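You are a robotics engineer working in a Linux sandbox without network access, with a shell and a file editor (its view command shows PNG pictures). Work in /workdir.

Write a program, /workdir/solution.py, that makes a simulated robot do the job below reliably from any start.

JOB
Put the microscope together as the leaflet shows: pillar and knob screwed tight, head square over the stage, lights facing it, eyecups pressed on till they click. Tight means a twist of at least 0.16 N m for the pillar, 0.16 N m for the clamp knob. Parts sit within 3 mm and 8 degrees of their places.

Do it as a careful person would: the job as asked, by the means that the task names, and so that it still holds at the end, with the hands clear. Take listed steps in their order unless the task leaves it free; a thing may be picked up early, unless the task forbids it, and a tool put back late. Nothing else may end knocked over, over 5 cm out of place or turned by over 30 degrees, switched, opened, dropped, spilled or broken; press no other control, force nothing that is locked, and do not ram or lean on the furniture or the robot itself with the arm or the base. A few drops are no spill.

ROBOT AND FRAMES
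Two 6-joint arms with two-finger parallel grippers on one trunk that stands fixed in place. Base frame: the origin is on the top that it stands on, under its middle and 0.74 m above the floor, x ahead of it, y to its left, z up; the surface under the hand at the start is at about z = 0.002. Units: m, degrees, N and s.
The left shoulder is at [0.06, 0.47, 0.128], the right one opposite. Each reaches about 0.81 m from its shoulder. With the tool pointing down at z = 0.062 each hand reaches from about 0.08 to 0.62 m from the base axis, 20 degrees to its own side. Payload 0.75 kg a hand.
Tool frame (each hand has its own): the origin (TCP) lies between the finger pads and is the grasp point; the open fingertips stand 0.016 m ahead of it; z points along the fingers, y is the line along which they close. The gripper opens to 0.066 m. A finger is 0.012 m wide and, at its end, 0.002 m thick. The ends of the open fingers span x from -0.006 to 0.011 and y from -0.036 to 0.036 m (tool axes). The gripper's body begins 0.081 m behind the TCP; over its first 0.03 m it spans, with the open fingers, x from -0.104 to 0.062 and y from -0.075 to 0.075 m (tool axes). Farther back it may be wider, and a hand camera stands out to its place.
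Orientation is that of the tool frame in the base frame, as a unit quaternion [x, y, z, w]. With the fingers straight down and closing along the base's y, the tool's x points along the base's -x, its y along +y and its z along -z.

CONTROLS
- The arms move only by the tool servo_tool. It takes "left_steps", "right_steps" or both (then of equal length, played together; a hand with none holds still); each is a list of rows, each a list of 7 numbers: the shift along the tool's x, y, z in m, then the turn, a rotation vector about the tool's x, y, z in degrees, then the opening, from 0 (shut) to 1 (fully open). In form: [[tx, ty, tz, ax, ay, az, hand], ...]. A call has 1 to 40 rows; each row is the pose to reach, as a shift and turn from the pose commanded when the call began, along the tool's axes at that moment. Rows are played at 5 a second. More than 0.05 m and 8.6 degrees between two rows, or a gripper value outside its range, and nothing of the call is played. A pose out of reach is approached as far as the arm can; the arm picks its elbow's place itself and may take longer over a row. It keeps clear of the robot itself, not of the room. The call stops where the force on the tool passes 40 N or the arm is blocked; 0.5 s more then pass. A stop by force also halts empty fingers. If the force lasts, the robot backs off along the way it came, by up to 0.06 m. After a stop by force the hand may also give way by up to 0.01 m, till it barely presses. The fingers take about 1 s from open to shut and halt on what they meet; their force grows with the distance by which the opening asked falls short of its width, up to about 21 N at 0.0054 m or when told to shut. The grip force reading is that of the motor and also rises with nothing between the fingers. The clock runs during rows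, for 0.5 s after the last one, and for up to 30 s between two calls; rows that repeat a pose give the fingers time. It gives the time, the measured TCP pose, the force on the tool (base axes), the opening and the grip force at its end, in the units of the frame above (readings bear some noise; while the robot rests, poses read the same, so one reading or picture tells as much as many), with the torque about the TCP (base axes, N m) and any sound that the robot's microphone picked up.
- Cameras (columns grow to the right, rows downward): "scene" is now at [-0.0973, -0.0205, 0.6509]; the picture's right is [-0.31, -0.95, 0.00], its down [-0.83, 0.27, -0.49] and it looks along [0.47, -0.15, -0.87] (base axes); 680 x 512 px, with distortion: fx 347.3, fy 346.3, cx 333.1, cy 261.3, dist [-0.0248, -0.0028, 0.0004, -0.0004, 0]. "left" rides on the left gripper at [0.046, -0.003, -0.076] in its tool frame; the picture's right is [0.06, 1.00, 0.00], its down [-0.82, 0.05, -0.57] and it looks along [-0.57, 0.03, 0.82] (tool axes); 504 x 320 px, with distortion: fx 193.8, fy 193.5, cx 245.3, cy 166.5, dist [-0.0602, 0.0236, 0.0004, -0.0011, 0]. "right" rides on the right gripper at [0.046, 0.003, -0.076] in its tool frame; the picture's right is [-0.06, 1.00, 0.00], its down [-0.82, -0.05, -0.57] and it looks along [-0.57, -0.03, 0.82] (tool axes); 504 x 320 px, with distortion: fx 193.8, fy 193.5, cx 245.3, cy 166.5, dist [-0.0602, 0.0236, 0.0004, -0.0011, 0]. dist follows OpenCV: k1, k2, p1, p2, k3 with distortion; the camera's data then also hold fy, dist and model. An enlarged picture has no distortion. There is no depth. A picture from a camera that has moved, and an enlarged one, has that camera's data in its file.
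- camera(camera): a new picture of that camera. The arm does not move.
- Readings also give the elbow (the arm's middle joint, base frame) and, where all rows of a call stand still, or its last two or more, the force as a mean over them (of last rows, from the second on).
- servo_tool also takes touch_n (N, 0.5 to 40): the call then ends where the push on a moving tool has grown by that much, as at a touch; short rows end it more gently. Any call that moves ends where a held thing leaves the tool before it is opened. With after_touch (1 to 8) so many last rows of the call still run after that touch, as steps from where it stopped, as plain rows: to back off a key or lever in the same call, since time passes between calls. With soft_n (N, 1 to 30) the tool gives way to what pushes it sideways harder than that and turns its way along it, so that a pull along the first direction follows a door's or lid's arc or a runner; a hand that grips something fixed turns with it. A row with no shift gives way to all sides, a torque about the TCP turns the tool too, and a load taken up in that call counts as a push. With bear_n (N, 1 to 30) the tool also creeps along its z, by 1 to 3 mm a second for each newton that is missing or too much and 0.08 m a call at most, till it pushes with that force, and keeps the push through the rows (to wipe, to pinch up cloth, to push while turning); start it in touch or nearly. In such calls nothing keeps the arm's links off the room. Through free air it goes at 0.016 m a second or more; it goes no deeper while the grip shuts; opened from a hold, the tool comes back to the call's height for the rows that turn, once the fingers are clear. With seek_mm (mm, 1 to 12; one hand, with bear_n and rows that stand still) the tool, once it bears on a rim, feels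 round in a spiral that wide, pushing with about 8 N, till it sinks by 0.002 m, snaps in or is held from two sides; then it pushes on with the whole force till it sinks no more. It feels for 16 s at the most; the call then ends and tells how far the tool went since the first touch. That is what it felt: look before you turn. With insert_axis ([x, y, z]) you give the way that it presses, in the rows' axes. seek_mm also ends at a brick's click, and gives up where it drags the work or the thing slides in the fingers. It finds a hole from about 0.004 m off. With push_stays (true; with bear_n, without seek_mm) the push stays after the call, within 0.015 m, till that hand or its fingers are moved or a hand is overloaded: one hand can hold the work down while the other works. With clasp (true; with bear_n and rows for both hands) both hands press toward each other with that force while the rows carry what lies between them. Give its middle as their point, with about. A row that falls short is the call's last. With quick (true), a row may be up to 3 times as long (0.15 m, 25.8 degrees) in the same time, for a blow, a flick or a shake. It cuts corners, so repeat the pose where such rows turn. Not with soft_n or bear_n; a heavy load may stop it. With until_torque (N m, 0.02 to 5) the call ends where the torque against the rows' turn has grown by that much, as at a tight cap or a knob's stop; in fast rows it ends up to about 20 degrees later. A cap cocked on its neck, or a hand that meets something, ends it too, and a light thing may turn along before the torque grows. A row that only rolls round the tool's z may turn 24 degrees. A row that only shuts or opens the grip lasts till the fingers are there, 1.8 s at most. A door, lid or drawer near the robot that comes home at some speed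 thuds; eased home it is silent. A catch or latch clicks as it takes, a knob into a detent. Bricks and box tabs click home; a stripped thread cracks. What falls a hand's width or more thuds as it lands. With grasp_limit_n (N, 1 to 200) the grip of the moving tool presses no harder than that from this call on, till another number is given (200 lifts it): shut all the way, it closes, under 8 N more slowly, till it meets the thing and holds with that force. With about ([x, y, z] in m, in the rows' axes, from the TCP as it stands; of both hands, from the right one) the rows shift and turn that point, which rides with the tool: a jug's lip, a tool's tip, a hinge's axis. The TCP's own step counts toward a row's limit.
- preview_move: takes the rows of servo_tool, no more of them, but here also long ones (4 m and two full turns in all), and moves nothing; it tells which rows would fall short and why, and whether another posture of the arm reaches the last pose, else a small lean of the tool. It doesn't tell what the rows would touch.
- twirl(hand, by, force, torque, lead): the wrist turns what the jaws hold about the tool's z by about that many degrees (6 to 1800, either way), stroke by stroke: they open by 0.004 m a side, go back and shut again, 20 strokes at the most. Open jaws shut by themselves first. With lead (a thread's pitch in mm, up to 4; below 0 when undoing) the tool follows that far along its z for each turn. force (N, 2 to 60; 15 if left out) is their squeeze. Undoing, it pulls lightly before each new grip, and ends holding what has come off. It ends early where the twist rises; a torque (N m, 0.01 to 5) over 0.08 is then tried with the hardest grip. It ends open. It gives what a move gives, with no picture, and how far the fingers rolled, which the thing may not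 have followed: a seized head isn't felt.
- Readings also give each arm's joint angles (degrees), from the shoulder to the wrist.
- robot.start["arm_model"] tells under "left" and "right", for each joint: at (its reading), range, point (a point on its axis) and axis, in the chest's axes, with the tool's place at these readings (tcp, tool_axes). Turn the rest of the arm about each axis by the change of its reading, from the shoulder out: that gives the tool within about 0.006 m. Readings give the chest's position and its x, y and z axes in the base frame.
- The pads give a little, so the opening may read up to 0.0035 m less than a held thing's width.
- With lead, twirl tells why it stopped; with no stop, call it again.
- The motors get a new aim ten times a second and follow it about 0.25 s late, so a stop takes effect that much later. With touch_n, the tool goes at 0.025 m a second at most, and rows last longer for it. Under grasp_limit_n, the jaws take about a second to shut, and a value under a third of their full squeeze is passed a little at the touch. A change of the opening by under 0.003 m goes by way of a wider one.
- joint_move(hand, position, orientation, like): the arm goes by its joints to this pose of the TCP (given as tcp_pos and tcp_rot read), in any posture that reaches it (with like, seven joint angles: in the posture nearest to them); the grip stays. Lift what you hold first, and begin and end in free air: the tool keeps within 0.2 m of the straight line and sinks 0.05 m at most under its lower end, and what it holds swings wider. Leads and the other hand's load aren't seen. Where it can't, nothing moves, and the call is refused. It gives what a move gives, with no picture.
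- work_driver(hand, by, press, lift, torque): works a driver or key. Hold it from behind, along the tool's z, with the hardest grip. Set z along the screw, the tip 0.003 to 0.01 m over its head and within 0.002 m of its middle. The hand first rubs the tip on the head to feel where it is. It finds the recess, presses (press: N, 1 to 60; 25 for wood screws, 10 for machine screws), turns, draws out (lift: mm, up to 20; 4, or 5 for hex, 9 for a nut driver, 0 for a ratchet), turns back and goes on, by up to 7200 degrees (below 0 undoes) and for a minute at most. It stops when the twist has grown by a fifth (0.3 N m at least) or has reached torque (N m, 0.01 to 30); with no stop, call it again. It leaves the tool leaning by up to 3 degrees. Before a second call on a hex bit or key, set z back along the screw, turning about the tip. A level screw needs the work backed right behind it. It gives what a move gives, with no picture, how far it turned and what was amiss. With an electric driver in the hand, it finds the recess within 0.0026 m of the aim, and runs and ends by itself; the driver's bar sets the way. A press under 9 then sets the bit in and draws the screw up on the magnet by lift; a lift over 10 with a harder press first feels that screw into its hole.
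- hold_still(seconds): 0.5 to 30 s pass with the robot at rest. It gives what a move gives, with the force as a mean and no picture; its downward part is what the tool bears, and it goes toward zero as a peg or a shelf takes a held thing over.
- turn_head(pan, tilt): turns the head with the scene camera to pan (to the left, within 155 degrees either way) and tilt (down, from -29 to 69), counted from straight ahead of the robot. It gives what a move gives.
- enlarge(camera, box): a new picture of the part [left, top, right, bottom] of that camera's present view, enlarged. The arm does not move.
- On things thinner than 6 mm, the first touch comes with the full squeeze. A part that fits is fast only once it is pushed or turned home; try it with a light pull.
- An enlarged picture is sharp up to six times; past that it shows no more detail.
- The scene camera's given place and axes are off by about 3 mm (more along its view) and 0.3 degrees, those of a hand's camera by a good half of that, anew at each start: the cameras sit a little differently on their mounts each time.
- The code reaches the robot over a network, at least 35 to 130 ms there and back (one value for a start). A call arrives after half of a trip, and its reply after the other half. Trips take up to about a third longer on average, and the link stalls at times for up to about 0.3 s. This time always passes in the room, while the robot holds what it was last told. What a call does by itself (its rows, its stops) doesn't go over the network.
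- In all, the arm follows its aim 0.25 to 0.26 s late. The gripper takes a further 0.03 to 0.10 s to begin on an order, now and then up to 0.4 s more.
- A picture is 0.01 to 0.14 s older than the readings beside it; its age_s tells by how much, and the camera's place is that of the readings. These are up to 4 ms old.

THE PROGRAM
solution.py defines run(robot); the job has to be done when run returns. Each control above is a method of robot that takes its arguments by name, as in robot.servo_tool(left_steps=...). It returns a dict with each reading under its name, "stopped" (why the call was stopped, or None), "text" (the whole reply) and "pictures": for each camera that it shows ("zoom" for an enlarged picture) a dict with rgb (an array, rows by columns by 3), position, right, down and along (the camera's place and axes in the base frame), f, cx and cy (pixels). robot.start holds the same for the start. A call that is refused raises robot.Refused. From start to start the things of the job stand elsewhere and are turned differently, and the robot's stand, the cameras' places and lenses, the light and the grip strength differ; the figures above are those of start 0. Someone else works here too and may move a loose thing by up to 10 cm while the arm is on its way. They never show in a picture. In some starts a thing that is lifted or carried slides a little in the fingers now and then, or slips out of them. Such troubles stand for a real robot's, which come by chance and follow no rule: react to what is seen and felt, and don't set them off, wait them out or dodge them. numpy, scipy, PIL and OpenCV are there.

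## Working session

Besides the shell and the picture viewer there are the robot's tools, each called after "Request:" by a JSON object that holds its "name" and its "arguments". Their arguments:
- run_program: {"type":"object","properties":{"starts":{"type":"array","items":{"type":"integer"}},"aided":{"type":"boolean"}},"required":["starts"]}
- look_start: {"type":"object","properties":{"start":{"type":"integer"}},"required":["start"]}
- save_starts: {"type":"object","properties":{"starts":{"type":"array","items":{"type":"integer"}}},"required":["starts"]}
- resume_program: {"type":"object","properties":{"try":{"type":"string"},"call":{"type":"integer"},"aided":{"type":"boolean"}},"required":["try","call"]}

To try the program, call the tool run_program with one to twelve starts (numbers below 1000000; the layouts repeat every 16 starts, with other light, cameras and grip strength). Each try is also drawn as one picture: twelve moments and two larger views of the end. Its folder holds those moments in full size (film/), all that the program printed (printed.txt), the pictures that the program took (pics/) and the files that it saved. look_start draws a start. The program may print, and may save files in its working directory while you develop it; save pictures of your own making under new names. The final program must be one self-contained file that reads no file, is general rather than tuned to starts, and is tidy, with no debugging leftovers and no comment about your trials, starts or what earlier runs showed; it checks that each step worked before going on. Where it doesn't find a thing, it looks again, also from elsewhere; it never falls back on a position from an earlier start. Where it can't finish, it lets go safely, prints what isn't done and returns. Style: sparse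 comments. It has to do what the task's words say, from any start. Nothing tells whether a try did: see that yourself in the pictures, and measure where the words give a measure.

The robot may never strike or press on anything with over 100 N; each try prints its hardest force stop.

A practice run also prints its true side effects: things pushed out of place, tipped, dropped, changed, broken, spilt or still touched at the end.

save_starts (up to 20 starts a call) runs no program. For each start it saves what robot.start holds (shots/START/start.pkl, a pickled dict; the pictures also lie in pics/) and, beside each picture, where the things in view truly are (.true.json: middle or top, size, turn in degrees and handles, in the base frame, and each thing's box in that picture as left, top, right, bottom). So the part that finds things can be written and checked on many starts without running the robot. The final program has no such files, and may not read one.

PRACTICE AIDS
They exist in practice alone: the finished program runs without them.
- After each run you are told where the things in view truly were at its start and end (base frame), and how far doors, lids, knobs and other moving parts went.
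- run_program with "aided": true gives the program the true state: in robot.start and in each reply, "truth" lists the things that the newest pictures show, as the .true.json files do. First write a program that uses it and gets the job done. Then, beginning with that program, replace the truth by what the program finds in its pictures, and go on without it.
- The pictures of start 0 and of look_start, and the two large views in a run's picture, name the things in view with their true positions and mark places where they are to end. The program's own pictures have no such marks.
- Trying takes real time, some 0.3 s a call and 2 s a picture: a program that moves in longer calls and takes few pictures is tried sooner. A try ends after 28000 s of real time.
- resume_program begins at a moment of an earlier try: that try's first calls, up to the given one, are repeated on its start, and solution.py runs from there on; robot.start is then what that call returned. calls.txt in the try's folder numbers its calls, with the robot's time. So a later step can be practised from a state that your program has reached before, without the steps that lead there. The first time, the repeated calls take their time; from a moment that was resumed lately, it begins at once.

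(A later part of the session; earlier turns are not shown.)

```bash
cd /workdir; cat src/f_scan.py; cat dev/off.py dev/looks.py dev/sub.py dev/build.sh dev/t_plan.py dev/lib.py; tail -50 runs/018_start4/log.txt | cut -c1-260
```

```text
# ---------------------------------------------------------------- finding parts

MAP_SCALE = 1100
DOWN = np.column_stack([-EY, -EX, -EZ])


def map_of(views, area):
    """The views of one camera, joined as if it had looked straight down at the area (x0, x1, y0, y1)."""
    x0, x1, y0, y1 = area
    eye = views[0].eye
    size = int((y1 - y0) * MAP_SCALE), int((x1 - x0) * MAP_SCALE)
    top = View(np.zeros((size[1], size[0], 3), np.float32), eye[2] * MAP_SCALE,
               vec(y1 - eye[1], x1 - eye[0]) * MAP_SCALE, Body(local=pose(DOWN, eye)))
    top.seen = np.zeros(size[::-1], bool)
    for view in views:
        H = view.K @ view.camera.T[:3, :3].T @ DOWN @ np.linalg.inv(top.K)
        rgb, seen = (cv2.warpPerspective(a, H, size, flags=cv2.INTER_LINEAR | cv2.WARP_INVERSE_MAP)
                     for a in (view.rgb, np.ones(view.rgb.shape[:2], np.float32)))
        seen = seen > 0.999
        top.rgb[seen] = rgb[seen]
        top.seen |= seen
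    return top


def edge_maps(top):
    """For each material and each of 16 directions, how well an edge of it shows near each pixel."""
    gx, gy = (cv2.Sobel(top.rgb, -1, *d) / 4 for d in ((1, 0), (0, 1)))
    xx, yy, xy = (np.sum(a * b, 2) for a, b in ((gx, gx), (gy, gy), (gx, gy)))
    slope = np.sqrt((xx + yy + np.hypot(xx - yy, 2 * xy)) / 2) * cv2.erode(top.seen.astype(np.uint8), np.ones((7, 7)))
    v, u = np.nonzero(slope > 0.04)
    turn = np.arctan2(2 * xy[v, u], (xx - yy)[v, u]) / 2
    at, normal = np.column_stack([u, v]), np.column_stack([np.cos(turn), np.sin(turn)])
    pick = lambda a, k: a[tuple(np.clip(np.round(at + k * normal), 0, top.size - 1).astype(int).T[::-1])]
    ridge = slope[v, u] >= np.maximum(pick(slope, 1), pick(slope, -1))
    sides = pick(top.rgb, -2.3)[ridge], pick(top.rgb, 2.3)[ridge]
    v, u, turn = v[ridge], u[ridge], turn[ridge] * 8 / np.pi
    maps = np.zeros((ROBOT, 16) + slope.shape, np.uint8)
    for material in range(ROBOT):
        for flip in (0, 1):
            weight = edge_weight(sides[flip], sides[1 - flip], slope[v, u], np.full(len(v), material), np.full(len(v), NOTHING))
            for k in (-1, 0, 1):
                way = np.round(turn).astype(int) + k
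                maps[material, (way + 8 * flip) % 16, v, u] = 255 * weight * ramp(np.abs(way - turn), 1.6, 0.7)
        for layer in maps[material]:
            layer[:] = np.maximum(cv2.dilate(layer, np.ones((3, 3))), cv2.dilate(layer, np.ones((7, 7))) // 4 * 3)
    return maps


def scan(top, maps, kind, ups, area, most):
    """The likeliest poses of a part in the area, from laying its outline over the edge maps."""
    mesh, eye = MESHES[kind], top.eye
    step = 0.003 if mesh.radius < 0.05 else 0.004
    x, y = np.meshgrid(np.arange(area[0], area[1], step), np.arange(area[2], area[3], step))
    spots = ((eye[1] - y) + 1j * (eye[0] - x)).ravel().astype(np.complex64)
    probe = View(np.empty((4000, 4000, 0)), top.f, vec(2000, 2000), top.camera)
    height, width = maps.shape[2:]
    band = np.round(np.abs(spots) / (0.25 * eye[2]) - 0.5)
    found = []
    for up in ups:
        still = kind in ROUND and abs(up[2]) == 1
        yaws = [0] if still else np.linspace(0, 360, int(np.clip(900 * mesh.radius, 24, 80)), endpoint=False)
        for b in np.unique(band):
            radius, here = (b + 0.5) * 0.25 * eye[2], spots[band == b]
            far, outward = np.abs(here), here / (np.abs(here) + 1e-9)
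            turn = np.angle(here) * 8 / np.pi
            for yaw in yaws:
                body = Body(mesh, resting(kind, up, yaw, eye[:2] - (0, radius)))
                o = Outline(probe, body, spacing=3, most=120)
                k = np.flatnonzero(~o.faint)
                k = k[np.argsort(np.arange(len(k)) * 0.618 % 1)]
                points = apply(body.T, o.local[k]) - eye
                offset = (-points[:, 1] - radius - 1j * points[:, 0]).astype(np.complex64)
                gain = (-top.f / points[:, 2]).astype(np.float32)
                way = np.arctan2(o.normal[k, 1], o.normal[k, 0]) * 8 / np.pi + 8 * (o.sides[0, k] > o.sides[1, k]) + 32.5
                material = o.sides[:, k].min(0)
                alive, total = np.arange(len(here)), np.zeros(len(here))
                for part, need in ((slice(0, 5), 0.25), (slice(5, 16), 0.35), (slice(16, None), 0.4)):
                    p = (far[alive, None] + offset[part]) * gain[part] * outward[alive, None]
                    u = np.clip(p.real + top.centre[0] + 0.5, 0, width - 1).astype(int)
                    v = np.clip(p.imag + top.centre[1] + 0.5, 0, height - 1).astype(int)
                    total[alive] += maps[material[part], (turn[alive, None] + way[part]).astype(int) & 15, v, u].sum(1)
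                    alive = alive[total[alive] > need * 255 * min(part.stop or len(k), len(k))]
                for i in alive[np.argsort(-total[alive])[:40]]:
                    found.append((total[i] / 255 / len(k), up, yaw - turn[i] * 22.5, eye[:2] - (here[i].imag, here[i].real)))
    poses = []
    for _, up, yaw, at in sorted(found, key=lambda f: -f[0])[:1500]:
        T = resting(kind, up, yaw, at)
        if all(apart(kind, T, other) > 0.012 for other in poses):
            poses.append(T)
            if len(poses) == most:
                break
    return poses


def apart(kind, A, B):
    """How far the farthest point of a part moves from one pose to the other."""
    points = MESHES[kind].points[::7]
    if kind in ROUND:
        points = points * EZ
    return float(np.linalg.norm(apply(A, points) - apply(B, points), axis=1).max())


def colour_share(view, body, others):
    """How much of the body's visible surface has its proper colour, and how much of it is in view."""
    points = apply(body.T, body.mesh.skin[::max(1, len(body.mesh.skin) // 300)])
    at = view.project(points)
    rays = view.rays(at)
    _, colour, _, who = cast([body] + [b for b in others if b is not body], view.eye, rays)
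    mine = (who == 0) & view.shows(at)
    if not mine.any():
        return 0.0, 0.0
    return float(likeness(view.sample(at[None, mine])[0])[np.arange(mine.sum()), colour[mine]].mean()), float(mine.mean())


def quality(view, body, others):
    """From 0 to 1: how well the view bears out that the body is where it is thought to be."""
    o = Outline(view, body, others, spacing=4)
    if len(o.at) < 12:
        return 0.0
    width = max(1.2, 0.4 * view.scale(body.middle) * MM)
    o.search(3 * width)
    found = ramp(o.match(width)[1] / np.where(o.faint, 0.4, 1), 0.1, 0.7)
    weight = np.where(o.faint, 0.3, 1)
    colours, visible = colour_share(view, body, others)
    return float(found @ weight / (weight.sum() + 2) * ramp(colours, 0.3, 0.85) * ramp(visible, -0.5, 0.6))


def lying_doubt(body):
    """What is known of a part's pose from its lying on the table, or on something low."""
    if body.kind == 'light' or body.T[2, 2] < 0.9:
        along = unit(body.T[:3, 2] * (1, 1, 0) + 1e-6)
        return doubt((6, 6, 2), (25, 6, 20), np.column_stack([along, np.cross(EZ, along), EZ]))
    tilt = 1.5 if body.kind in ROUND else 0.3
    return doubt((6, 6, 0.7), (tilt, tilt, 20))


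def detect(top, wanted, known, area, ups=USUAL):
    """Bodies for the wanted kinds, the plainest ones first."""
    maps, offers = edge_maps(top), []
    for kind in dict.fromkeys(wanted):
        for T in scan(top, maps, kind, ups.get(kind, []), area, 24 if kind == 'light' else 8):
            body = Body(MESHES[kind], T, kind=kind)
            fit([top], [body], {body: lying_doubt(body)}, known, (4, 2.5, 1.5), most=150)
            offers.append(body)
    wanted, bodies = list(wanted), []
    while offers:
        others = known + bodies
        scores = [quality(top, b, others) for b in offers]
        best = offers[int(np.argmax([s * (1 + 2 * b.mesh.radius) for s, b in zip(scores, offers)]))]
        best.score = scores[offers.index(best)]
        if best.score < 0.45:
            break
        offers.remove(best)
        if not any(overlap(best, b) for b in others):
            bodies.append(best)
            wanted.remove(best.kind)
        offers = [b for b in offers if b.kind in wanted]
    return bodies


def overlap(a, b):
    """Whether two bodies claim the same room."""
    if norm(a.middle - b.middle) > a.mesh.radius + b.mesh.radius:
        return False
    if a.mesh.radius > b.mesh.radius:
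        a, b = b, a
    near = cKDTree(apply(b.T, b.mesh.skin)).query(apply(a.T, a.mesh.skin))[0]
    return np.mean(near < 0.004) > (0.3 if a.kind != 'light' or b.kind == 'light' else 0.5)
import os; os.environ['OMP_NUM_THREADS']=os.environ['OPENBLAS_NUM_THREADS']='1'
exec(open('/workdir/dev/lib.py').read())
class Fake:
    def __init__(s,n): s.start=pickle.load(open(f'/workdir/shots/{n}/start.pkl','rb'))
def offline(n):
    b=Bench(Fake(n)); L=pickle.load(open(f'/workdir/dev/layout{n}.pkl','rb'))
    b.parts=[Body(MESHES[k],T,kind=k) for k,T in L['parts']]; b.walls=L['walls']; b.spots=L['spots']; b.scene=Body(None,L['cam']); b.base=b.named('base')[0]
    for arm in b.arms.values():
        T=pointing_down(arm.side,PARK[arm.side]); arm.note(T,arm.joints(T))
    return b
ALL_MESHES = dict(MESHES, palm=PALM, f0=FINGERS[0], f1=FINGERS[1], t0=TIPS[0], t1=TIPS[1])
def load(path):
    class U(pickle.Unpickler):
        def persistent_load(self, p): return None if p[0] == 'robot' else ALL_MESHES[p[1]] if p[0] == 'mesh' else globals()[p[1]]
    return U(open(glob.glob('/workdir/runs/'+path)[0], 'rb')).load()
def S(x,y,z,yaw=0): return pose(rot(EZ,yaw),vec(x,y,z)*MM)
import sys,glob,cv2,numpy as np
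d=sys.argv[1]; lo=int(sys.argv[2]) if len(sys.argv)>2 else 0; hi=int(sys.argv[3]) if len(sys.argv)>3 else 9999
fs=[f for f in sorted(glob.glob(f'/workdir/runs/{d}*/look*.jpg')) if lo<=int(f[-8:-4])<=hi]
ims=[cv2.putText(cv2.imread(f),f[-8:-4],(5,20),0,.7,(0,0,255),2) for f in fs]
W=max(i.shape[1] for i in ims)
cv2.imwrite('/tmp/a.png',np.vstack([np.pad(i,((0,0),(0,W-i.shape[1]),(0,0))) for i in ims]))
def sub(path, *pairs):
    path='/workdir/'+path
    s=open(path).read()
    for a,b in zip(pairs[::2],pairs[1::2]):
        if isinstance(a,tuple): a=s[s.index(a[0]):s.index(a[1],s.index(a[0]))] if a[1] else s[s.index(a[0]):]
        assert a in s,(path,a)
        s=s.replace(a,b)
    open(path,'w').write(s)
#!/bin/sh
cd /workdir && cat src/*.py "$@" > solution.py && python -m py_compile solution.py
exec(open('/workdir/dev/off.py').read())
def S(x,y,z,yaw=0): return pose(rot(EZ,yaw),vec(x,y,z)*MM)
for n in eval(sys.argv[1]):
    b=offline(n); B=b.base.T; H=B@S(0,STAGE,102.7); out=[]; t0=time.time()
    steps=[('plate',0,B@S(0,STAGE,19)),('light',0,B@S(SOCKET,STAGE,19.5,180)),('light',1,B@S(-SOCKET,STAGE,19.5)),('pillar',0,B@S(0,STUD,20)),('bracket',0,B@S(0,STAGE,115)),('knob',0,B@S(0,STUD,159.5)),('head',0,H),
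      ('eyepiece',0,H@S(TUBE,0,84.2)),('eyepiece',1,H@S(-TUBE,0,84.2)),('eyecup',0,H@S(TUBE,0,117)),('eyecup',1,H@S(-TUBE,0,117))]
    for kind,i,G in steps:
        p=b.named(kind)[i]; t1=time.time()
        c,m,d=b.plan(p,twins(kind,G))
        if c>2 or not d: out.append(f"{kind[:4]}({p.middle[0]:.2f},{p.middle[1]:.2f}) "+(f"{c:.1f}{m.arm.side[0]}{m.grasp.lean:.0f}"+('' if d else f'>({m.end[0,3]:.2f},{m.end[1,3]:.2f})') if m.arm else 'NONE')+f' {time.time()-t1:.0f}s')
        p.T=G
    print(n,f'{time.time()-t0:.0f}s',' '.join(out),flush=True)
import sys, pickle, json, glob, os, time
sys.path.insert(0, '/workdir/dev')
from sheet import sheet
for f in sorted(glob.glob('/workdir/src/*.py')):
    exec(compile(open(f).read(),f,'exec'))
np.set_printoptions(precision=2, suppress=True, linewidth=170)
def draw(view, bodies, others=(), crop=None, k=2, gamma=0.7):
    im = (np.clip(view.rgb * 0.85, 0, 1) ** gamma * 255).astype(np.uint8)
    im = cv2.resize(im, None, fx=k, fy=k, interpolation=cv2.INTER_CUBIC)
    for b in bodies:
        o = Outline(view, b, list(bodies) + list(others), spacing=4, most=1500)
        o.search(3)
        for p, t, fa in zip(o.at, o.match(1.2)[1], o.faint):
            cv2.circle(im, tuple(np.round(((p + .5) * k - .5) * 16).astype(int)), 14, ((0, 255, 255) if fa else (0, 255, 0)) if t > .25 else ((255, 0, 255) if fa else (255, 0, 0)), -1, cv2.LINE_AA, 4)
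    if crop is not None:
        p = view.project(apply(crop.T, crop.mesh.points)) * k
        lo = np.maximum(p.min(0) - 15 * k, 0).astype(int); hi = np.maximum(p.max(0) + 15 * k, lo + 5).astype(int)
        c = im[lo[1]:hi[1], lo[0]:hi[0]]
        im = c if c.size else im
    return im
KIND={'microscope base':'base','gooseneck light':'light','stage plate':'plate','focus bracket':'bracket','microscope head':'head','eyepiece':'eyepiece','pillar':'pillar','clamp knob':'knob','eyecup':'eyecup'}
def scatter(x,y,k=None,size=300,title=''):
    im=np.full((size,size,3),255,np.uint8); x=np.array(x,float); y=np.array(y,float)
    u=10+(x-x.min())/(np.ptp(x)+1e-9)*(size-20); v=size-10-(y-y.min())/(np.ptp(y)+1e-9)*(size-40)
    C=[(200,0,0),(0,160,0),(0,0,220),(0,160,200),(160,0,160),(0,0,0)]
    for i in range(len(x)): cv2.circle(im,(int(u[i]),int(v[i])),2,C[int(k[i])%6 if k is not None else 0],-1)
    cv2.putText(im,f'{title} x[{x.min():.2f},{x.max():.2f}] y[{y.min():.2f},{y.max():.2f}]',(3,14),0,.42,(0,0,0),1); cv2.rectangle(im,(0,0),(size-1,size-1),(99,99,99))
    return im
[55]      glide [ 0.3 -1.9 -0.9] [-0.4  0.  -0.2] -> [-0.1  0.5  1.2] [ 0.2  0.1 -0. ] F [0.3 1.1 2.1] play [33 51 45 12  7 36]
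[56] grip 0.000 -> 0.0292 cpu 0.0
[57]    servo_tool {'until_torque': 0.1} t 107.4 F [0.3, -1.6, -0.1] Tq [0.07, -0.06, 0.09] w 0.0292 | 
[57] roll False q [ 53.1   4.4 108.7  -0.5  67.7 158.9] T [ 277.8 -193.6  108.8] tq 0.09 F [ 0.3 -1.6 -0.1] cpu 0.0
[58] grip 0.041 -> 0.0413 cpu 0.0
[59] roll False q [  53.     4.3  108.8   -0.4   67.7 -158.9] T [ 277.2 -194.1  108.7] tq -0.02 F [0.3 0.8 0.9] cpu 0.0
[60]      glide [-0.1  2.5  2. ] [ 0.7 -0.3  0. ] -> [ 1.3 -0.1  0.1] [ 0.2 -0.2 -0.4] F [ 0.1 -0.7 -3.4] play [33 51 45 11  7 36]
[61] grip 0.000 -> 0.0291 cpu 0.0
[62]    servo_tool {'until_torque': 0.1} t 119.4 F [0.1, -4.0, 0.7] Tq [-0.06, -0.04, 0.07] w 0.0291 | 
[62] roll False q [ 53.    4.  108.6  -0.5  67.9 159.2] T [ 277.7 -193.6  111.7] tq 0.07 F [ 0.1 -4.   0.7] cpu 0.0
[63] grip 0.041 -> 0.0414 cpu 0.0
[64] roll False q [  53.5    3.9  108.2   -0.1   67.7 -158.6] T [ 276.2 -188.8  113.8] tq -0.06 F [ 0.4  1.  -1.4] cpu 0.0
[65]      glide [ 0.9 -2.8 -4.4] [-0.3  0.2  0. ] -> [-0.3 -0.7 -0.7] [-0.1  0.  -0.8] F [-0.1  0.6  1.6] play [33 51 45 13  7 36]
[66] grip 0.000 -> 0.0296 cpu 0.0
[67]    servo_tool {'until_torque': 0.1} t 130.5 F [0.1, 1.3, 0.1] Tq [-0.01, 0.02, -0.2] w 0.0298 | stopped in row 9 (right hand): the torque grew by the amount asked; the commanded pose is now the measured one
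[67] roll True q [ 52.9   4.3 109.1  -0.3  67.   28.8] T [ 278.1 -193.6  107.3] tq -0.2 F [0.1 1.3 0.1] cpu 0.0
[68] grip 0.041 -> 0.0405 cpu 0.0
[69] roll False q [  52.9    4.3  109.1   -0.4   67.1 -160.3] T [ 277.9 -194.   107.3] tq -0.09 F [ 0.6 -0.6  0. ] cpu 0.0
[70]      glide [-0.8  2.3  1.5] [ 0.4 -0.1  0. ] -> [0.6 0.4 0.6] [ 0.2  0.1 -0.6] F [ 1.3 -0.4 -2.1] play [33 51 45 13  7 36]
[71] grip 0.000 -> 0.029 cpu 0.0
[72]    servo_tool {'until_torque': 0.25} t 138.9 F [-0.3, -0.1, -0.1] Tq [0.08, 0.06, -0.32] w 0.0292 | stopped in row 7 (right hand): the torque grew by the amount asked; the commanded pose is now the measured one
[72] roll True q [  53.1    4.1  109.    -0.8   67.  -150.2] T [ 278.5 -193.5  108.7] tq -0.32 F [-0.3 -0.1 -0.1] cpu 0.0
[73] grip 0.046 -> 0.0462 cpu 0.0
[75] grip 0.046 -> 0.0462 cpu 0.0
[76]      glide [-1.4  1.  92. ] [0. 0. 0.] -> [-1.4  3.   5.2] [ 1.  -0.3 -0.6] F [-0.2 -0.1 -1.4] play [33 51 45 13  7 36]
[79] look r hand [2.6 1.9 0. ] [-0.3  1.2 -0.1] | pillar q=0.92 [-0.   0.2 -0.9] [ 0.3  0.2 -1. ] | base q=0.89 [-0.4 -0.8  0. ] [-0.  -0.  -0.6] cpu 1.1
[79] saved pillar
[79]    where pillar [ 0.2 -0.  -0.9] [ 0.1 -0.3 -1. ]
[80]    truth microscope base [0.216, -0.179, 0.018] yaw -100.0 tilt 1 [0.0, 0.035]
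[80]    truth focus bracket [0.256, -0.45, 0.025] yaw 131.0 tilt 0 [0.002, 0.047]
[80]    truth pillar [0.276, -0.19, 0.098] yaw 57.0 tilt 1 [0.024, 0.172]
[80] plan bracket at [ 254.6 -451.6   23.8] cost 1.23 direct True right lean -7.5 q [  6.2 -19.4 150.6  -6.5  54.  145.5] -> [ 61.9  -3.2 108.8  -8.7  71.5  71.6] end [ 181.2 -175.3  119.3] cpu 0.8
[86] look r hand [-3.3  1.2 -0.1] [-0.6  0.2  0.4] | bracket q=0.87 [-0.2  0.  -0.1] [0.1 0.  0.1] cpu 0.5
[87]      glide [  0.6  -2.9 -23.8] [ 0.8 -0.4  0.8] -> [ 0.2 -0.8  0.4] [-0.2 -0.3 -0.9] F [0.  1.3 2.5] play [33 51 45 13  7 36]
[89] look r hand [-1.1  0.5 -0.4] [-0.4 -0.   0.2] | bracket q=0.89 [0.6 0.  0. ] [ 0.1 -0.  -0.1] cpu 0.3
[90]      glide [  0.7  -2.3 -11.1] [ 0.2 -0.3 -1.1] -> [-0.7 -0.6  0.4] [-0.1  0.4  0.1] F [1.  0.5 2.1] play [33 51 45 13  7 36]
[91]      glide [-1.3 -1.2 -5.5] [-0.1  0.4  0.1] -> [-0.1  0.8 -0.4] [-0.1  0.1 -0.1] F [0.8 1.3 2. ] play [33 51 45 13  7 36]
[92] grip 0.000 -> 0.0316 cpu 0.0
[93]      glide [ 0.  0. 30.] [0. 0. 0.] -> [ 1.3 -0.1  0.6] [-0.1 -0.1 -0.5] F [-0.1  1.  -5.7] play [33 51 45 13  7 36]
[98] look r hand [-4.2  0.1  0.2] [ 0.6 -0.3  0.1] | bracket q=0.88 [2.1 0.6 0.7] [ 0.2 -1.1  0.4] | base q=0.92 [-0.3  0.1  0. ] [-0.  -0.   0.1] cpu 1.5
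[99]      glide [  5.6  -0.4 -12.5] [-0.1  1.2  0.2] -> [-1.3  0.2 -0.1] [-0.3  0.1 -0.2] F [-0.8 -0.2 -0.2] play [29 51 42 10  4 36]
[102] look r hand [-0.6 -0.5 -0.4] [ 0.  -0.1  0. ] | bracket q=0.87 [-0.1 -0.2  0.3] [ 0.3 -0.2 -0.1] | base q=0.93 [-0.   0.1  0. ] [-0. -0.  0.] cpu 2.1
[103]      glide [-0.7  0.8 -2.6] [-0.   0.3 -0.3] -> [-0.6  0.5  0.4] [ 0.4 -0.   0.2] F [ 2.   1.6 -0.6] play [29 51 42 10  8 34]
[104]      glide [-0.6  0.5 -8.6] [ 0.4 -0.   0.2] -> [-0.1  0.2 -0.2] [ 0.  -0.1  0.4] F [ 1.8  2.4 -0.5] play [29 51 42 10  8 34]
[105]    servo_tool {'bear_n': 5, 'insert_axis': [0.13, -0.01, 0.99]} t 186.5 F [1.18, 1.08, -0.41] Tq [-0.06, -0.04, 0.05] w 0.0316 | 
[106]    servo_tool {'bear_n': 5, 'insert_axis': [0.14, -0.02, 0.99]} t 188.1 F [0.99, 0.9, -0.24] Tq [-0.03, -0.04, 0.08] w 0.0316 | 
[107]    servo_tool {'bear_n': 5, 'insert_axis': [0.14, -0.02, 0.99]} t 189.6 F [1.38, 0.69, -0.01] Tq [-0.06, -0.05, 0.08] w 0.0316 | 
[108]    servo_tool {'bear_n': 5, 'insert_axis': [0.14, -0.02, 0.99]} t 191.2 F [1.12, 1.14, 0.68] Tq [-0.16, -0.11, 0.02] w 0.0316 | 
[109]    servo_tool {'bear_n': 5, 'insert_axis': [0.14, -0.02, 0.99]} t 192.7 F [0.4, 0.85, 4.87] Tq [-0.11, -0.17, 0.03] w 0.0316 | 
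[109] lower 2.7 cpu 0.1
```

```bash
cd /workdir; grep -n "plan knob" runs/018_start28/log.txt; awk '/plan knob/{f=1} f' runs/018_start28/log.txt | cut -c1-250; ls runs/018_start28
```

```text
94:[119] plan knob at [158.4 -80.4  12.5] cost 0.60 direct True right lean 0.0 q [ 75.8  19.  105.9  -1.5  56.8  34.3] -> [37.5  7.3 89.3 -2.  85.4  1.3] end [ 371.2 -233.   164.2] cpu 1.2
[119] plan knob at [158.4 -80.4  12.5] cost 0.60 direct True right lean 0.0 q [ 75.8  19.  105.9  -1.5  56.8  34.3] -> [37.5  7.3 89.3 -2.  85.4  1.3] end [ 371.2 -233.   164.2] cpu 1.2
[123] look r hand [-2.3 -3.3  0.4] [ 0.2  0.2 -0.1] | knob q=0.95 [ 0.3  0.2 -0.2] [-1.   0.4  7.3] cpu 0.7
[124]      glide [  4.9   3.8 -23.8] [-0.8  0.1  7.1] -> [-1.9  0.6  1.8] [0.2 0.1 0.2] F [-1.8 -4.3  1.1] play [28 58 45  9  9 31]
[126] look r hand [-0.9 -0.6  0.4] [ 0.   0.3 -0.1] | knob q=0.91 [-0.3 -0.6 -0.3] [-0.4 -0.  17.7] cpu 0.6
[127]      glide [-1.7  1.   1.1] [-0.2 -0.2 18. ] -> [ 1.3 -0.6  0.7] [-0.3 -0.1 -0.1] F [-0.4 -4.6  0. ] play [28 58 45  9  9 31]
[128]      glide [  1.2  -0.9 -11.3] [-0.3 -0.1 -0.1] -> [ 0.3 -0.9 -1.3] [ 0.1 -0.  -0.1] F [-0.1  1.   2.1] play [30 58 49  9 13 30]
[129]      glide [ 0.3 -0.9 -2.3] [ 0.1 -0.  -0.1] -> [0.3 0.1 0. ] [ 0.1  0.  -0. ] F [0.1 1.4 3. ] play [30 58 49  9 13 30]
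[130]      glide [ 0.3  0.  -5. ] [ 0.1  0.  -0. ] -> [ 0.1 -0.5 -0.1] [-0.1  0.1 -0. ] F [0.1 0.7 2. ] play [30 58 49  9 13 30]
[131] grip 0.000 -> 0.0312 cpu 0.0
[132]      glide [ 0.  0. 30.] [0. 0. 0.] -> [0.2 0.7 1.4] [-0.1 -0.1 -0.3] F [-0.5  0.6 -3.8] play [30 58 49  9 13 30]
[137] look r hand [ 3.3  0.1 -0.8] [-0.   0.4  0. ] | knob q=0.87 [-1.8 -0.3 -0.6] [ 0.3 -5.9  0.1] | base q=0.78 [-0.3  0.1  0. ] [ 0.  -0.  -0.1] cpu 1.6
[138]      glide [ -3.7  -0.3 -11.7] [ 0.4 -6.5  0.1] -> [-0.1 -1.3 -0.9] [-0.2 -0.3 -0.2] F [4.7 3.  1.1] play [30 58 49  9 13 30]
[141] look r hand [-1.  -1.7 -0.6] [-0.1  0.1  0. ] | knob q=0.81 [-0.3 -0.1  0.2] [ 0.2 -0.6  0.1] | base q=0.73 [ 0.2 -0.   0. ] [0.  0.  0.1] cpu 2.1
[142]      glide [ 1.1  0.3 -3.1] [-0.2 -1.1 -0.1] -> [ 0.3  0.7 -0.1] [-0.1  0.3  0. ] F [4.6 2.5 0.6] play [30 58 49  9 13 30]
[143]      glide [ 0.3  0.7 -1.1] [-0.1  0.3  0. ] -> [ 1.4 -0.2  1.2] [-0.1 -0.2 -0.3] F [-3.5 -2.9 -2.9] play [30 60 53  8 15 26]
[144]      glide [ 1.4 -0.2  1.2] [-0.1 -0.2 -0.3] -> [-1.2 -0.4  0.8] [0.3 0.  0.2] F [-4.7 -4.  -2.3] play [30 60 53  8 15 22]
[145]      glide [-1.2 -0.4  0.8] [0.3 0.  0.2] -> [-0.1  0.2 -0.9] [-0.1  0.2  0.3] F [4.5 4.6 1.7] play [30 57 53 10 14 26]
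[146]      glide [-0.1  0.2 -6.9] [-0.1  0.2  0.3] -> [-0.8  0.3 -1.4] [-0.3  0.2 -0. ] F [-0.5  0.3  3.6] play [30 57 53 10 14 26]
[147]    servo_tool {'bear_n': 3, 'insert_axis': [-0.11, -0.07, 0.99]} t 233.7 F [-0.84, 0.49, 5.83] Tq [-0.24, -0.01, -0.03] w 0.0312 | 
[147] lower 8.3 cpu 0.1
[148]    servo_tool {'until_torque': 0.1} t 242.0 F [-1.4, -0.6, 1.9] Tq [0.12, -0.08, 0.07] w 0.0311 | 
[148] roll False q [ 40.    2.6  94.7  -6.3  78.9 158.7] T [ 369.7 -231.7  191.9] tq 0.07 F [-1.4 -0.6  1.9] cpu 0.0
[149]      glide [0. 0. 4.] [0. 0. 0.] -> [0.1 0.7 0.7] [ 0.3 -0.2  0.6] F [-0.2  0.1 -2.7] play [30 57 53 10 14 26]
bracket_118.pkl
calls.txt
film
film.png
log.txt
look0022.jpg
look0025.jpg
look0037.jpg
look0041.jpg
look0080.jpg
look0087.jpg
look0090.jpg
look0099.jpg
look0103.jpg
look0118.jpg
look0123.jpg
look0126.jpg
look0137.jpg
look0141.jpg
pics
pillar_80.pkl
printed.txt
solution.py
survey_15.pkl
```

View /workdir/start0/pics/000_scene.png

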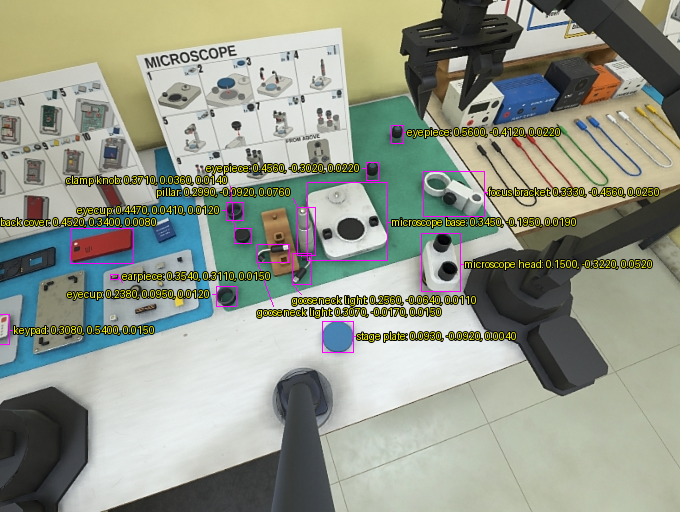

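```bash
cd /workdir; python dev/looks.py 018_start28 120 150; python -c "
import cv2; i=cv2.imread('/tmp/a.png'); print(i.shape)"
```

```text
(1280, 1433, 3)
```

View /tmp/a.png

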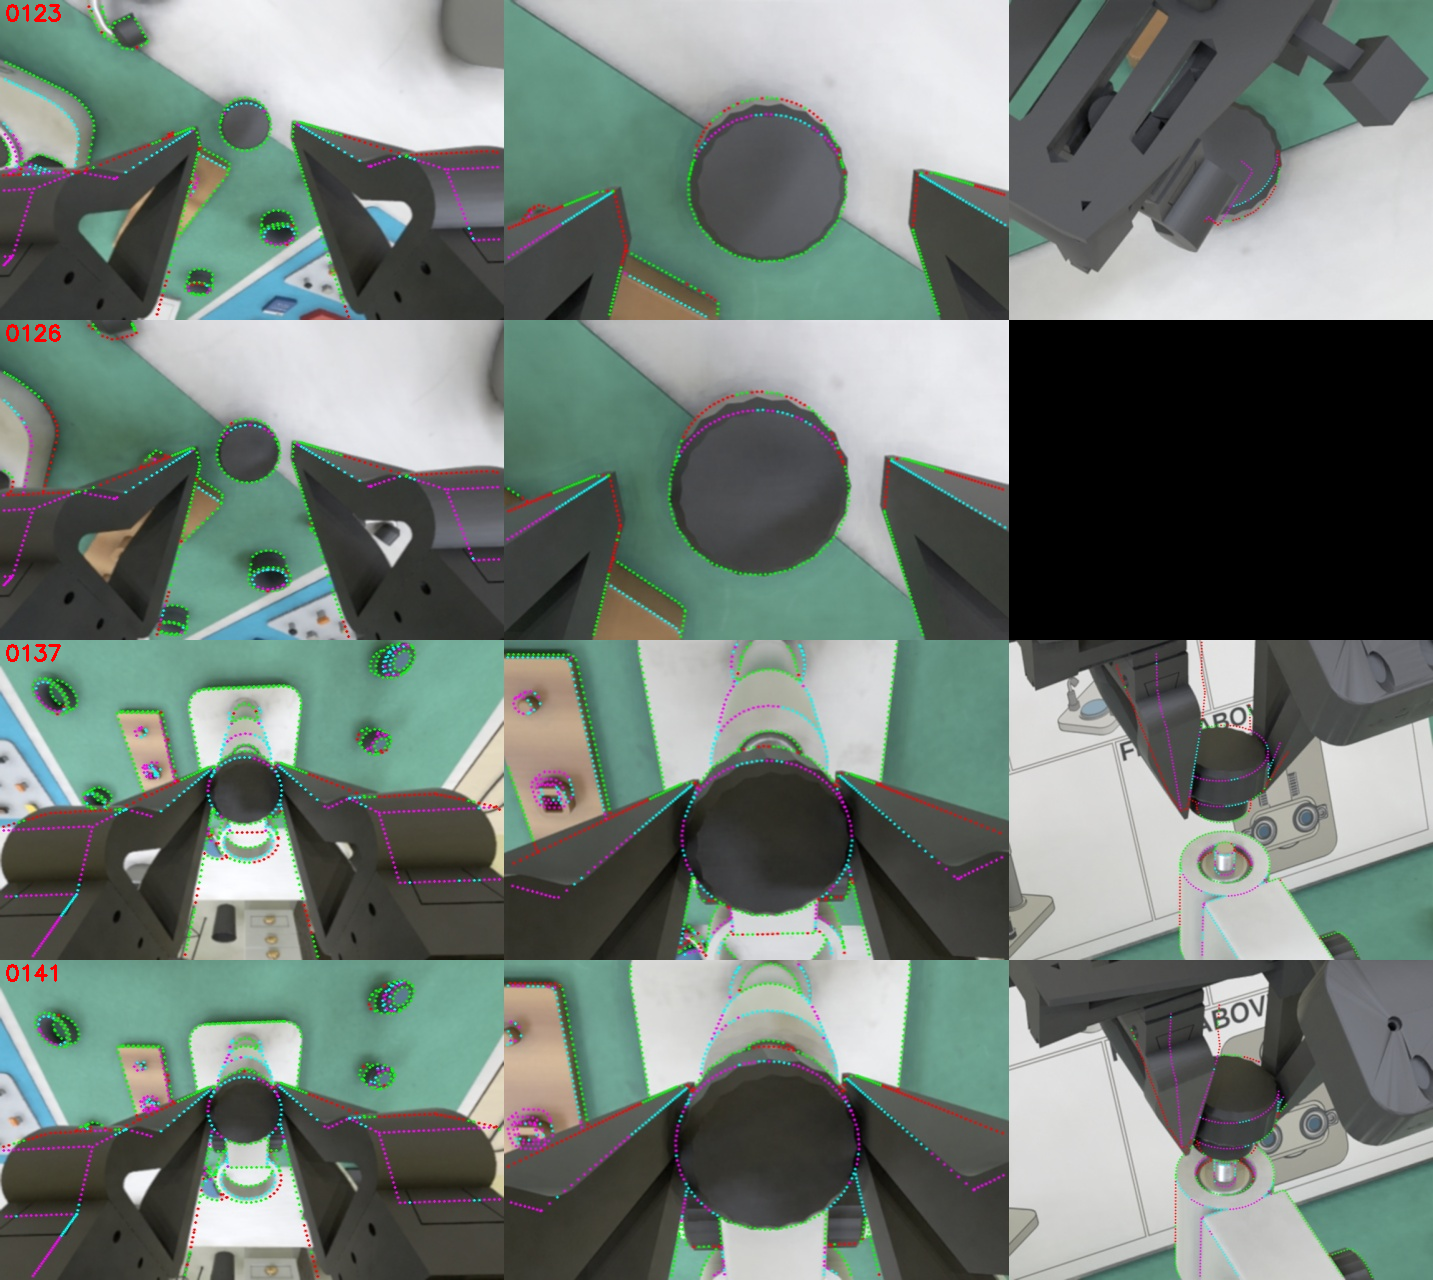

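```bash
cd /workdir; ls runs/018_start28/pics | tail -30; cat runs/018_start28/calls.txt | sed -n 118,150p | cut -c1-150; cat runs/018_start28/printed.txt | tail -20; cat dev/models.py; cat dev/ba.py
```

```text
136_right.json
136_right.png
137_zoom.json
137_zoom.png
138_zoom.json
138_zoom.png
139_scene.json
139_scene.png
141_right.json
141_right.png
142_zoom.json
142_zoom.png
143_zoom.json
143_zoom.png
145_right.json
145_right.png
146_zoom.json
146_zoom.png
157_right.json
157_right.png
158_zoom.json
158_zoom.png
159_zoom.json
159_zoom.png
161_right.json
161_right.png
162_zoom.json
162_zoom.png
163_zoom.json
163_zoom.png
118 195.4 s enlarge
119 197.1 s camera
120 202.1 s servo_tool
121 202.2 s camera
122 202.4 s enlarge
123 202.5 s enlarge
124 204.6 s servo_tool
125 204.8 s camera
126 204.9 s enlarge
127 207.2 s servo_tool
128 208.4 s servo_tool
129 209.3 s servo_tool
130 210.5 s servo_tool
131 212.0 s servo_tool
132 213.6 s servo_tool
133 219.3 s servo_tool
134 220.3 s servo_tool
135 220.5 s camera
136 220.6 s enlarge
137 220.7 s enlarge
138 223.9 s servo_tool
139 224.2 s camera
140 224.3 s enlarge
141 224.5 s enlarge
142 228.0 s servo_tool
143 229.0 s servo_tool
144 229.8 s servo_tool
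145 230.6 s servo_tool
146 232.1 s servo_tool
147 233.7 s servo_tool
148 242.0 s servo_tool
149 243.2 s servo_tool
Traceback (most recent call last):
  File "solution.py", line 1672, in run
    b.step(seats); save(b, seats[0].kind)
    ~~~~~~^^^^^^^
  File "solution.py", line 1582, in step
    self.insert(move.arm, seat, raised(move.end, -2 * MM))
    ~~~~~~~~~~~^^^^^^^^^^^^^^^^^^^^^^^^^^^^^^^^^^^^^^^^^^^
  File "solution.py", line 1563, in insert
    raise Trouble(f'the {seat.kind} does not get tight')
<run_path>.Trouble: the knob does not get tight
P0 = dict(
 b_h=16, b_r=22, b_y=-35, b_sy=60, ring_o=36, ring_i=31, ring_c=32, ring_z=20, disc_z=16.3, so_x=54, so_o=10, so_z=28, so_i=5.4, so_c=7, so_cz=26, so_f=16.2, so_r=4.5,
 boss_r=20, boss_z=21, stud_r=4, stud_z=33,
 pl_c=1.0, pl_r=30,
 l_p=5, l_z0=10, l_r=8, l_z1=34, l_z2=37, l_r2=5.5, l_n=3, l_z3=52, l_x4=3, l_z4=61, l_x5=9, l_z5=66, l_x6=14, l_z6=66, l_hx=11, l_hz=66, l_ha=120, l_hl=14, l_hr=7.5, l_hr0=5.5, l_hl0=3,
 p_r=15, p_z=100, p_r2=9.7, p_z2=140, p_r3=4, p_z3=148, p_c=1,
 k_r0=8, k_b2=0.5, k_k0=16, k_sy=95, k_so=17, k_si=10.3, k_h=45, k_ro=31, k_ri=25, k_rz=18, k_bx=16, k_b0=28, k_b1=80, k_bz=44, k_ky=48, k_kz=22, k_kr=14, k_kx=28,
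 h_r=24, h_z0=42, h_g0=10, h_g1=15, h_x=48, h_y=27.5, h_cr=12, h_z1=78, h_z2=81, h_c=3, h_tx=28, h_ty=0.01, h_tr=15, h_ti=11.8, h_tc=13, h_tcz=101,
 e_r=11.4, e_z0=16, e_kr=15, e_z1=32, e_tr=13, e_tz=38, e_t2=11.5, e_lr=8, e_h=40,
 n_r=10, n_z=9, n_R=16.8, n_z1=21, n_R1=15.5,
 c_r=16.5, c_z=11, c_R=18.5, c_I=15.3, c_i=13.5, c_h=19,
)
def models(P):
    g = type('P', (), P)
    M = {}
    sock = lambda x: piece([(g.so_r, g.b_h), (g.so_r, g.so_z), (g.so_r - g.so_o + g.so_c, g.so_z)], BLACK, shift(x, g.b_y, 0), (g.so_o - g.so_r,) * 2, 12)
    def socket(x):
        rings, c = piece([(g.so_r, g.b_h), (g.so_r, g.so_z)], BLACK, shift(x, g.b_y, 0), (g.so_o - g.so_r,) * 2, 12)
        inner = [piece([(0.02, z), (0.02, z)], BLACK, shift(x, g.b_y, 0), (h, h), 12)[0][0] for h, z in ((g.so_c, g.so_z), (g.so_i, g.so_cz), (g.so_i, g.b_h))]
        return np.concatenate([rings, inner]), [BLACK] * 4
    M['base'] = Mesh(piece([(0, 0), (g.b_r, 0), (g.b_r, g.b_h), (0, g.b_h)], WHITE, None, (70 - g.b_r, 93 - g.b_r), 16),
        piece([(g.ring_o, g.b_h), (g.ring_o, g.ring_z), (g.ring_c, g.ring_z), (g.ring_i, g.ring_z - 1), (g.ring_i, g.disc_z), (0, g.disc_z)], [WHITE] * 4 + [BLACK], shift(0, g.b_y, 0)),
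        socket(g.so_x), socket(-g.so_x),
        piece([(g.boss_r, g.b_h), (g.boss_r, g.boss_z), (g.stud_r, g.boss_z), (g.stud_r, g.stud_z), (0, g.stud_z)], [WHITE, WHITE, STEEL, STEEL], shift(0, g.b_sy, 0), sides=24))
    M['plate'] = Mesh(piece([(0, 0), (g.pl_r, 0), (g.pl_r, 8 - g.pl_c), (g.pl_r - g.pl_c, 8), (0, 8)], BLUE, sides=48))
    neck = [(0, 0, g.l_z2), (0, 0, g.l_z3), (g.l_x4, 0, g.l_z4), (g.l_x5, 0, g.l_z5), (g.l_x6, 0, g.l_z6)]
    M['light'] = Mesh(block((-g.l_p, -g.l_p, 0), (g.l_p, g.l_p, g.l_z0), STEEL),
        piece([(0, g.l_z0), (g.l_r, g.l_z0), (g.l_r, g.l_z1), (g.l_r2, g.l_z2), (0, g.l_z2)], BLACK, sides=24),
        *[rod(a, b, g.l_n, STEEL) for a, b in zip(neck, neck[1:])],
        piece([(0, 0), (g.l_hr0, 0), (g.l_hr, g.l_hl0), (g.l_hr, g.l_hl), (g.l_hr - 2, g.l_hl), (0, g.l_hl)], [BLACK] * 4 + [STEEL], pose(rot(EY, g.l_ha), (g.l_hx, 0, g.l_hz)), sides=24))
    M['pillar'] = Mesh(piece([(0, 0), (g.p_r, 0), (g.p_r, g.p_z - g.p_c), (g.p_r - g.p_c, g.p_z), (g.p_r2, g.p_z), (g.p_r2, g.p_z2 - g.p_c), (g.p_r2 - g.p_c, g.p_z2), (g.p_r3, g.p_z2), (g.p_r3, g.p_z3), (0, g.p_z3)], STEEL))
    M['bracket'] = Mesh(piece([(g.k_si, 0), (g.k_so, 0), (g.k_so, g.k_h), (g.k_si, g.k_h), (g.k_si, 0)], WHITE, shift(0, g.k_sy, 0)),
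        piece([(g.k_ri, g.k_r0), (g.k_ro, g.k_r0), (g.k_ro, g.k_rz), (g.k_ri, g.k_rz), (g.k_ri, g.k_r0)], WHITE),
        block((-g.k_bx, g.k_b0, g.k_b2), (g.k_bx, g.k_b1, g.k_bz), WHITE),
        *[rod((s * g.k_k0, g.k_ky, g.k_kz), (s * g.k_kx, g.k_ky, g.k_kz), g.k_kr, BLACK, 24) for s in (-1, 1)])
    M['head'] = Mesh(piece([(0, 0), (g.h_r, 0), (g.h_r, g.h_g0), (g.h_r, g.h_g1), (g.h_r, g.h_z0)], [BLACK, BLACK, GOLD, BLACK]),
        piece([(0, g.h_z0), (g.h_cr, g.h_z0), (g.h_cr, g.h_z1), (g.h_cr - g.h_c, g.h_z2), (0, g.h_z2)], WHITE, None, (g.h_x - g.h_cr, g.h_y - g.h_cr), 16),
        *[piece([(g.h_tr, g.h_z2), (g.h_tr, 103), (g.h_tc, 103), (g.h_ti, g.h_tcz), (g.h_ti, g.h_z2 + 1), (0, g.h_z2 + 1)], BLACK, shift(s * g.h_tx, g.h_ty, 0)) for s in (-1, 1)])
    M['eyepiece'] = Mesh(piece([(0, 0), (g.e_r, 0), (g.e_r, g.e_z0), (g.e_kr, g.e_z0), (g.e_kr, g.e_z1), (g.e_tr, g.e_z1), (g.e_tr, g.e_tz), (g.e_t2, g.e_h), (g.e_lr, g.e_h), (0, g.e_h)], [STEEL] * 2 + [BLACK] * 6 + [BLUE]))
    M['knob'] = Mesh(piece([(0, 0), (g.n_r, 0), (g.n_r, g.n_z), (g.n_R, g.n_z), (g.n_R, g.n_z1), (g.n_R1, 23), (0, 23)], BLACK))
    M['eyecup'] = Mesh(piece([(g.c_i, 0), (g.c_r, 0), (g.c_r, g.c_z), (g.c_R, g.c_h), (g.c_I, g.c_h), (g.c_i, g.c_z), (g.c_i, 0)], BLACK))
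    return M
FINGER = [(-81, -25, 22, 5.7, 21.5), (-61, -25, 23, 5.7, 21.5), (-54, -26, 29, 5, 21), (-47, -24, 27, 4.4, 19), (-41, -22, 20.5, 3.8, 17), (16.3, -2.5, 7.7, 0, 2.6)]
FING = [Mesh(loft(FINGER, ROBOT)), Mesh(loft([(z, a, b, -d, -c) for z, a, b, c, d in FINGER], ROBOT))]
KIND={'microscope base':'base','gooseneck light':'light','stage plate':'plate','focus bracket':'bracket','microscope head':'head','eyepiece':'eyepiece','pillar':'pillar','clamp knob':'knob','eyecup':'eyecup'}
exec(open('/workdir/dev/lib.py').read()); exec(open('/workdir/dev/models.py').read())
P,sets=pickle.load(open('/workdir/dev/ba.pkl','rb'))
for k in P0: P.setdefault(k,P0[k])
P={k:P[k] for k in P0}
P.update(eval(sys.argv[2]) if len(sys.argv)>2 else {})
names=list(P); NP=len(names)
def load(S,M):
    D=pickle.load(open(S['file'],'rb'))
    if 'log' in D: pics=D['log'][0]['pics'][1:]; hands=D['log'][1:]
    else: pics=[z for t,z in D['zooms']]+D['tiles']; hands=[]
    cam=Body(None,S['cam']); B=[Body(M[k],T,kind=k) for k,T,t in S['bodies']]
    for b,(k,T,t) in zip(B,S['bodies']): b.t=t
    views=[(View(p,cam,S['white']),[]) for p in pics]; HB=[]
    for e,h in zip(hands,S['hands']):
        hand=Body(None,h['T']); hc=Body(None,h['cam'],hand); HB.append(hand)
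        fing=[Body(FING[0],shift(0,.033,0),hand),Body(FING[1],shift(0,-.033,0),hand)]
        views+=[(View(p,hc,h['white']),fing) for p in e['pics']]
    return cam,B,HB,views
if __name__=='__main__':
  for reach in eval(sys.argv[1]):
    M=models(P); dV={}
    for i,n in enumerate(names):
        M2=models({**P,n:P[n]+0.01})
        for k in M:
            d=(M2[k].points-M[k].points)/0.01
            if np.abs(d).max()>1e-9: dV.setdefault(k,[]).append((i,d))
    HP=np.eye(NP)/0.7**2; rP=np.zeros(NP); back=[]; sup={}
    for S in sets:
        cam,B,HB,views=load(S,M); mov=[cam]+B+HB; n=6*len(mov)
        H=np.zeros((n+NP,)*2); r=np.zeros(n+NP)
        for k,b in enumerate(mov):
            s=slice(6*k,6*k+6); g=np.zeros(6)
            if b is cam: I=doubt(4,.4); g=gap(b.T,S['cam0'])
            elif b in HB: I=doubt(5,2)
            else:
                c=vec(*b.t['centre'])
                if b.t['tilt']==0:
                    c[2]=b.t['foot_top_z'][0]+b.mesh.middle[2]
                    R=rot(EZ,b.t['yaw']); g=gap(b.T,pose(R,c-R@b.mesh.middle)); I=doubt((.4,.4,.1),(.05,.05,.5))
                else: I=doubt(2,4)
            H[s,s]=I; r[s]=I@g
        for v,fing in views:
            for b in B:
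                if not v.shows(v.project(b.middle),-100) or (b.middle-v.eye)@v.camera.T[:3,2]<.05: continue
                o=Outline(v,b,B+fing)
                if len(o.at)<10: continue
                sc=v.scale(b.middle)*MM; R_=max(reach*sc,3); o.search(R_); blur=max(.4*R_,.9)
                f,c=o.support(max(1.2,.35*sc)); sup.setdefault(b.kind,[]).append(f/max(c,1))
                if f<.35*c: continue
                way,tr=o.match(blur); J,g=slopes(o,mov); JP=np.zeros((len(way),NP)); gl=g@b.T[:3,:3]
                for i,d in dV[b.kind]: JP[:,i]=np.sum(gl*(d[o.edges[:,0]]*(1-o.share)+d[o.edges[:,1]]*o.share),1)
                J=np.hstack([J,JP]); w=tr/(1+(.3*sc)**2)
                H+=J.T@(J*w[:,None]); r+=J.T@(w*way)
        A=np.linalg.inv(H[:n,:n]); HP+=H[n:,n:]-H[n:,:n]@A@H[:n,n:]; rP+=r[n:]-H[n:,:n]@A@r[:n]
        back.append((A@r[:n],A@H[:n,n:]))
    dP=np.linalg.solve(HP,rP)
    for S,(a,Bm) in zip(sets,back):
        d=(a-Bm@dP).reshape(-1,6); nb=len(S['bodies'])
        S['cam']=moved(S['cam'],d[0]); S['bodies']=[(k,moved(T,x),t) for (k,T,t),x in zip(S['bodies'],d[1:])]
        for h,x in zip(S['hands'],d[1+nb:]): h['T']=moved(h['T'],x)
    for n_,d in zip(names,dP): P[n_]+=float(d)
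    print(reach,{k:round(float(np.median(v)),2) for k,v in sup.items()},flush=True)
  sd=np.sqrt(np.diag(np.linalg.inv(HP)))
  print(', '.join(f'{n}={P[n]:.2f}'+('?' if s>.15 else '') for n,s in zip(names,sd)))
  pickle.dump((P,sets),open('/workdir/dev/ba.pkl','wb'))
```

```bash
cd /workdir; python -c "
import cv2,numpy as np
ims=[cv2.imread(f'runs/018_start28/pics/{n}_zoom.png') for n in (146,158,159,163)]
print([i.shape for i in ims])
ims=[cv2.resize(((i/255.)**0.55*255).astype(np.uint8),(i.shape[1]*560//i.shape[0],560),interpolation=cv2.INTER_CUBIC) for i in ims]
rows=[np.hstack(ims[:2]),np.hstack(ims[2:])]
W=max(r.shape[1] for r in rows)
cv2.imwrite('/tmp/a.png',np.vstack([np.pad(r,((0,0),(0,W-r.shape[1]),(0,0))) for r in rows]))
"
```

```text
[(319, 504, 3), (319, 504, 3), (513, 680, 3), (513, 680, 3)]
```

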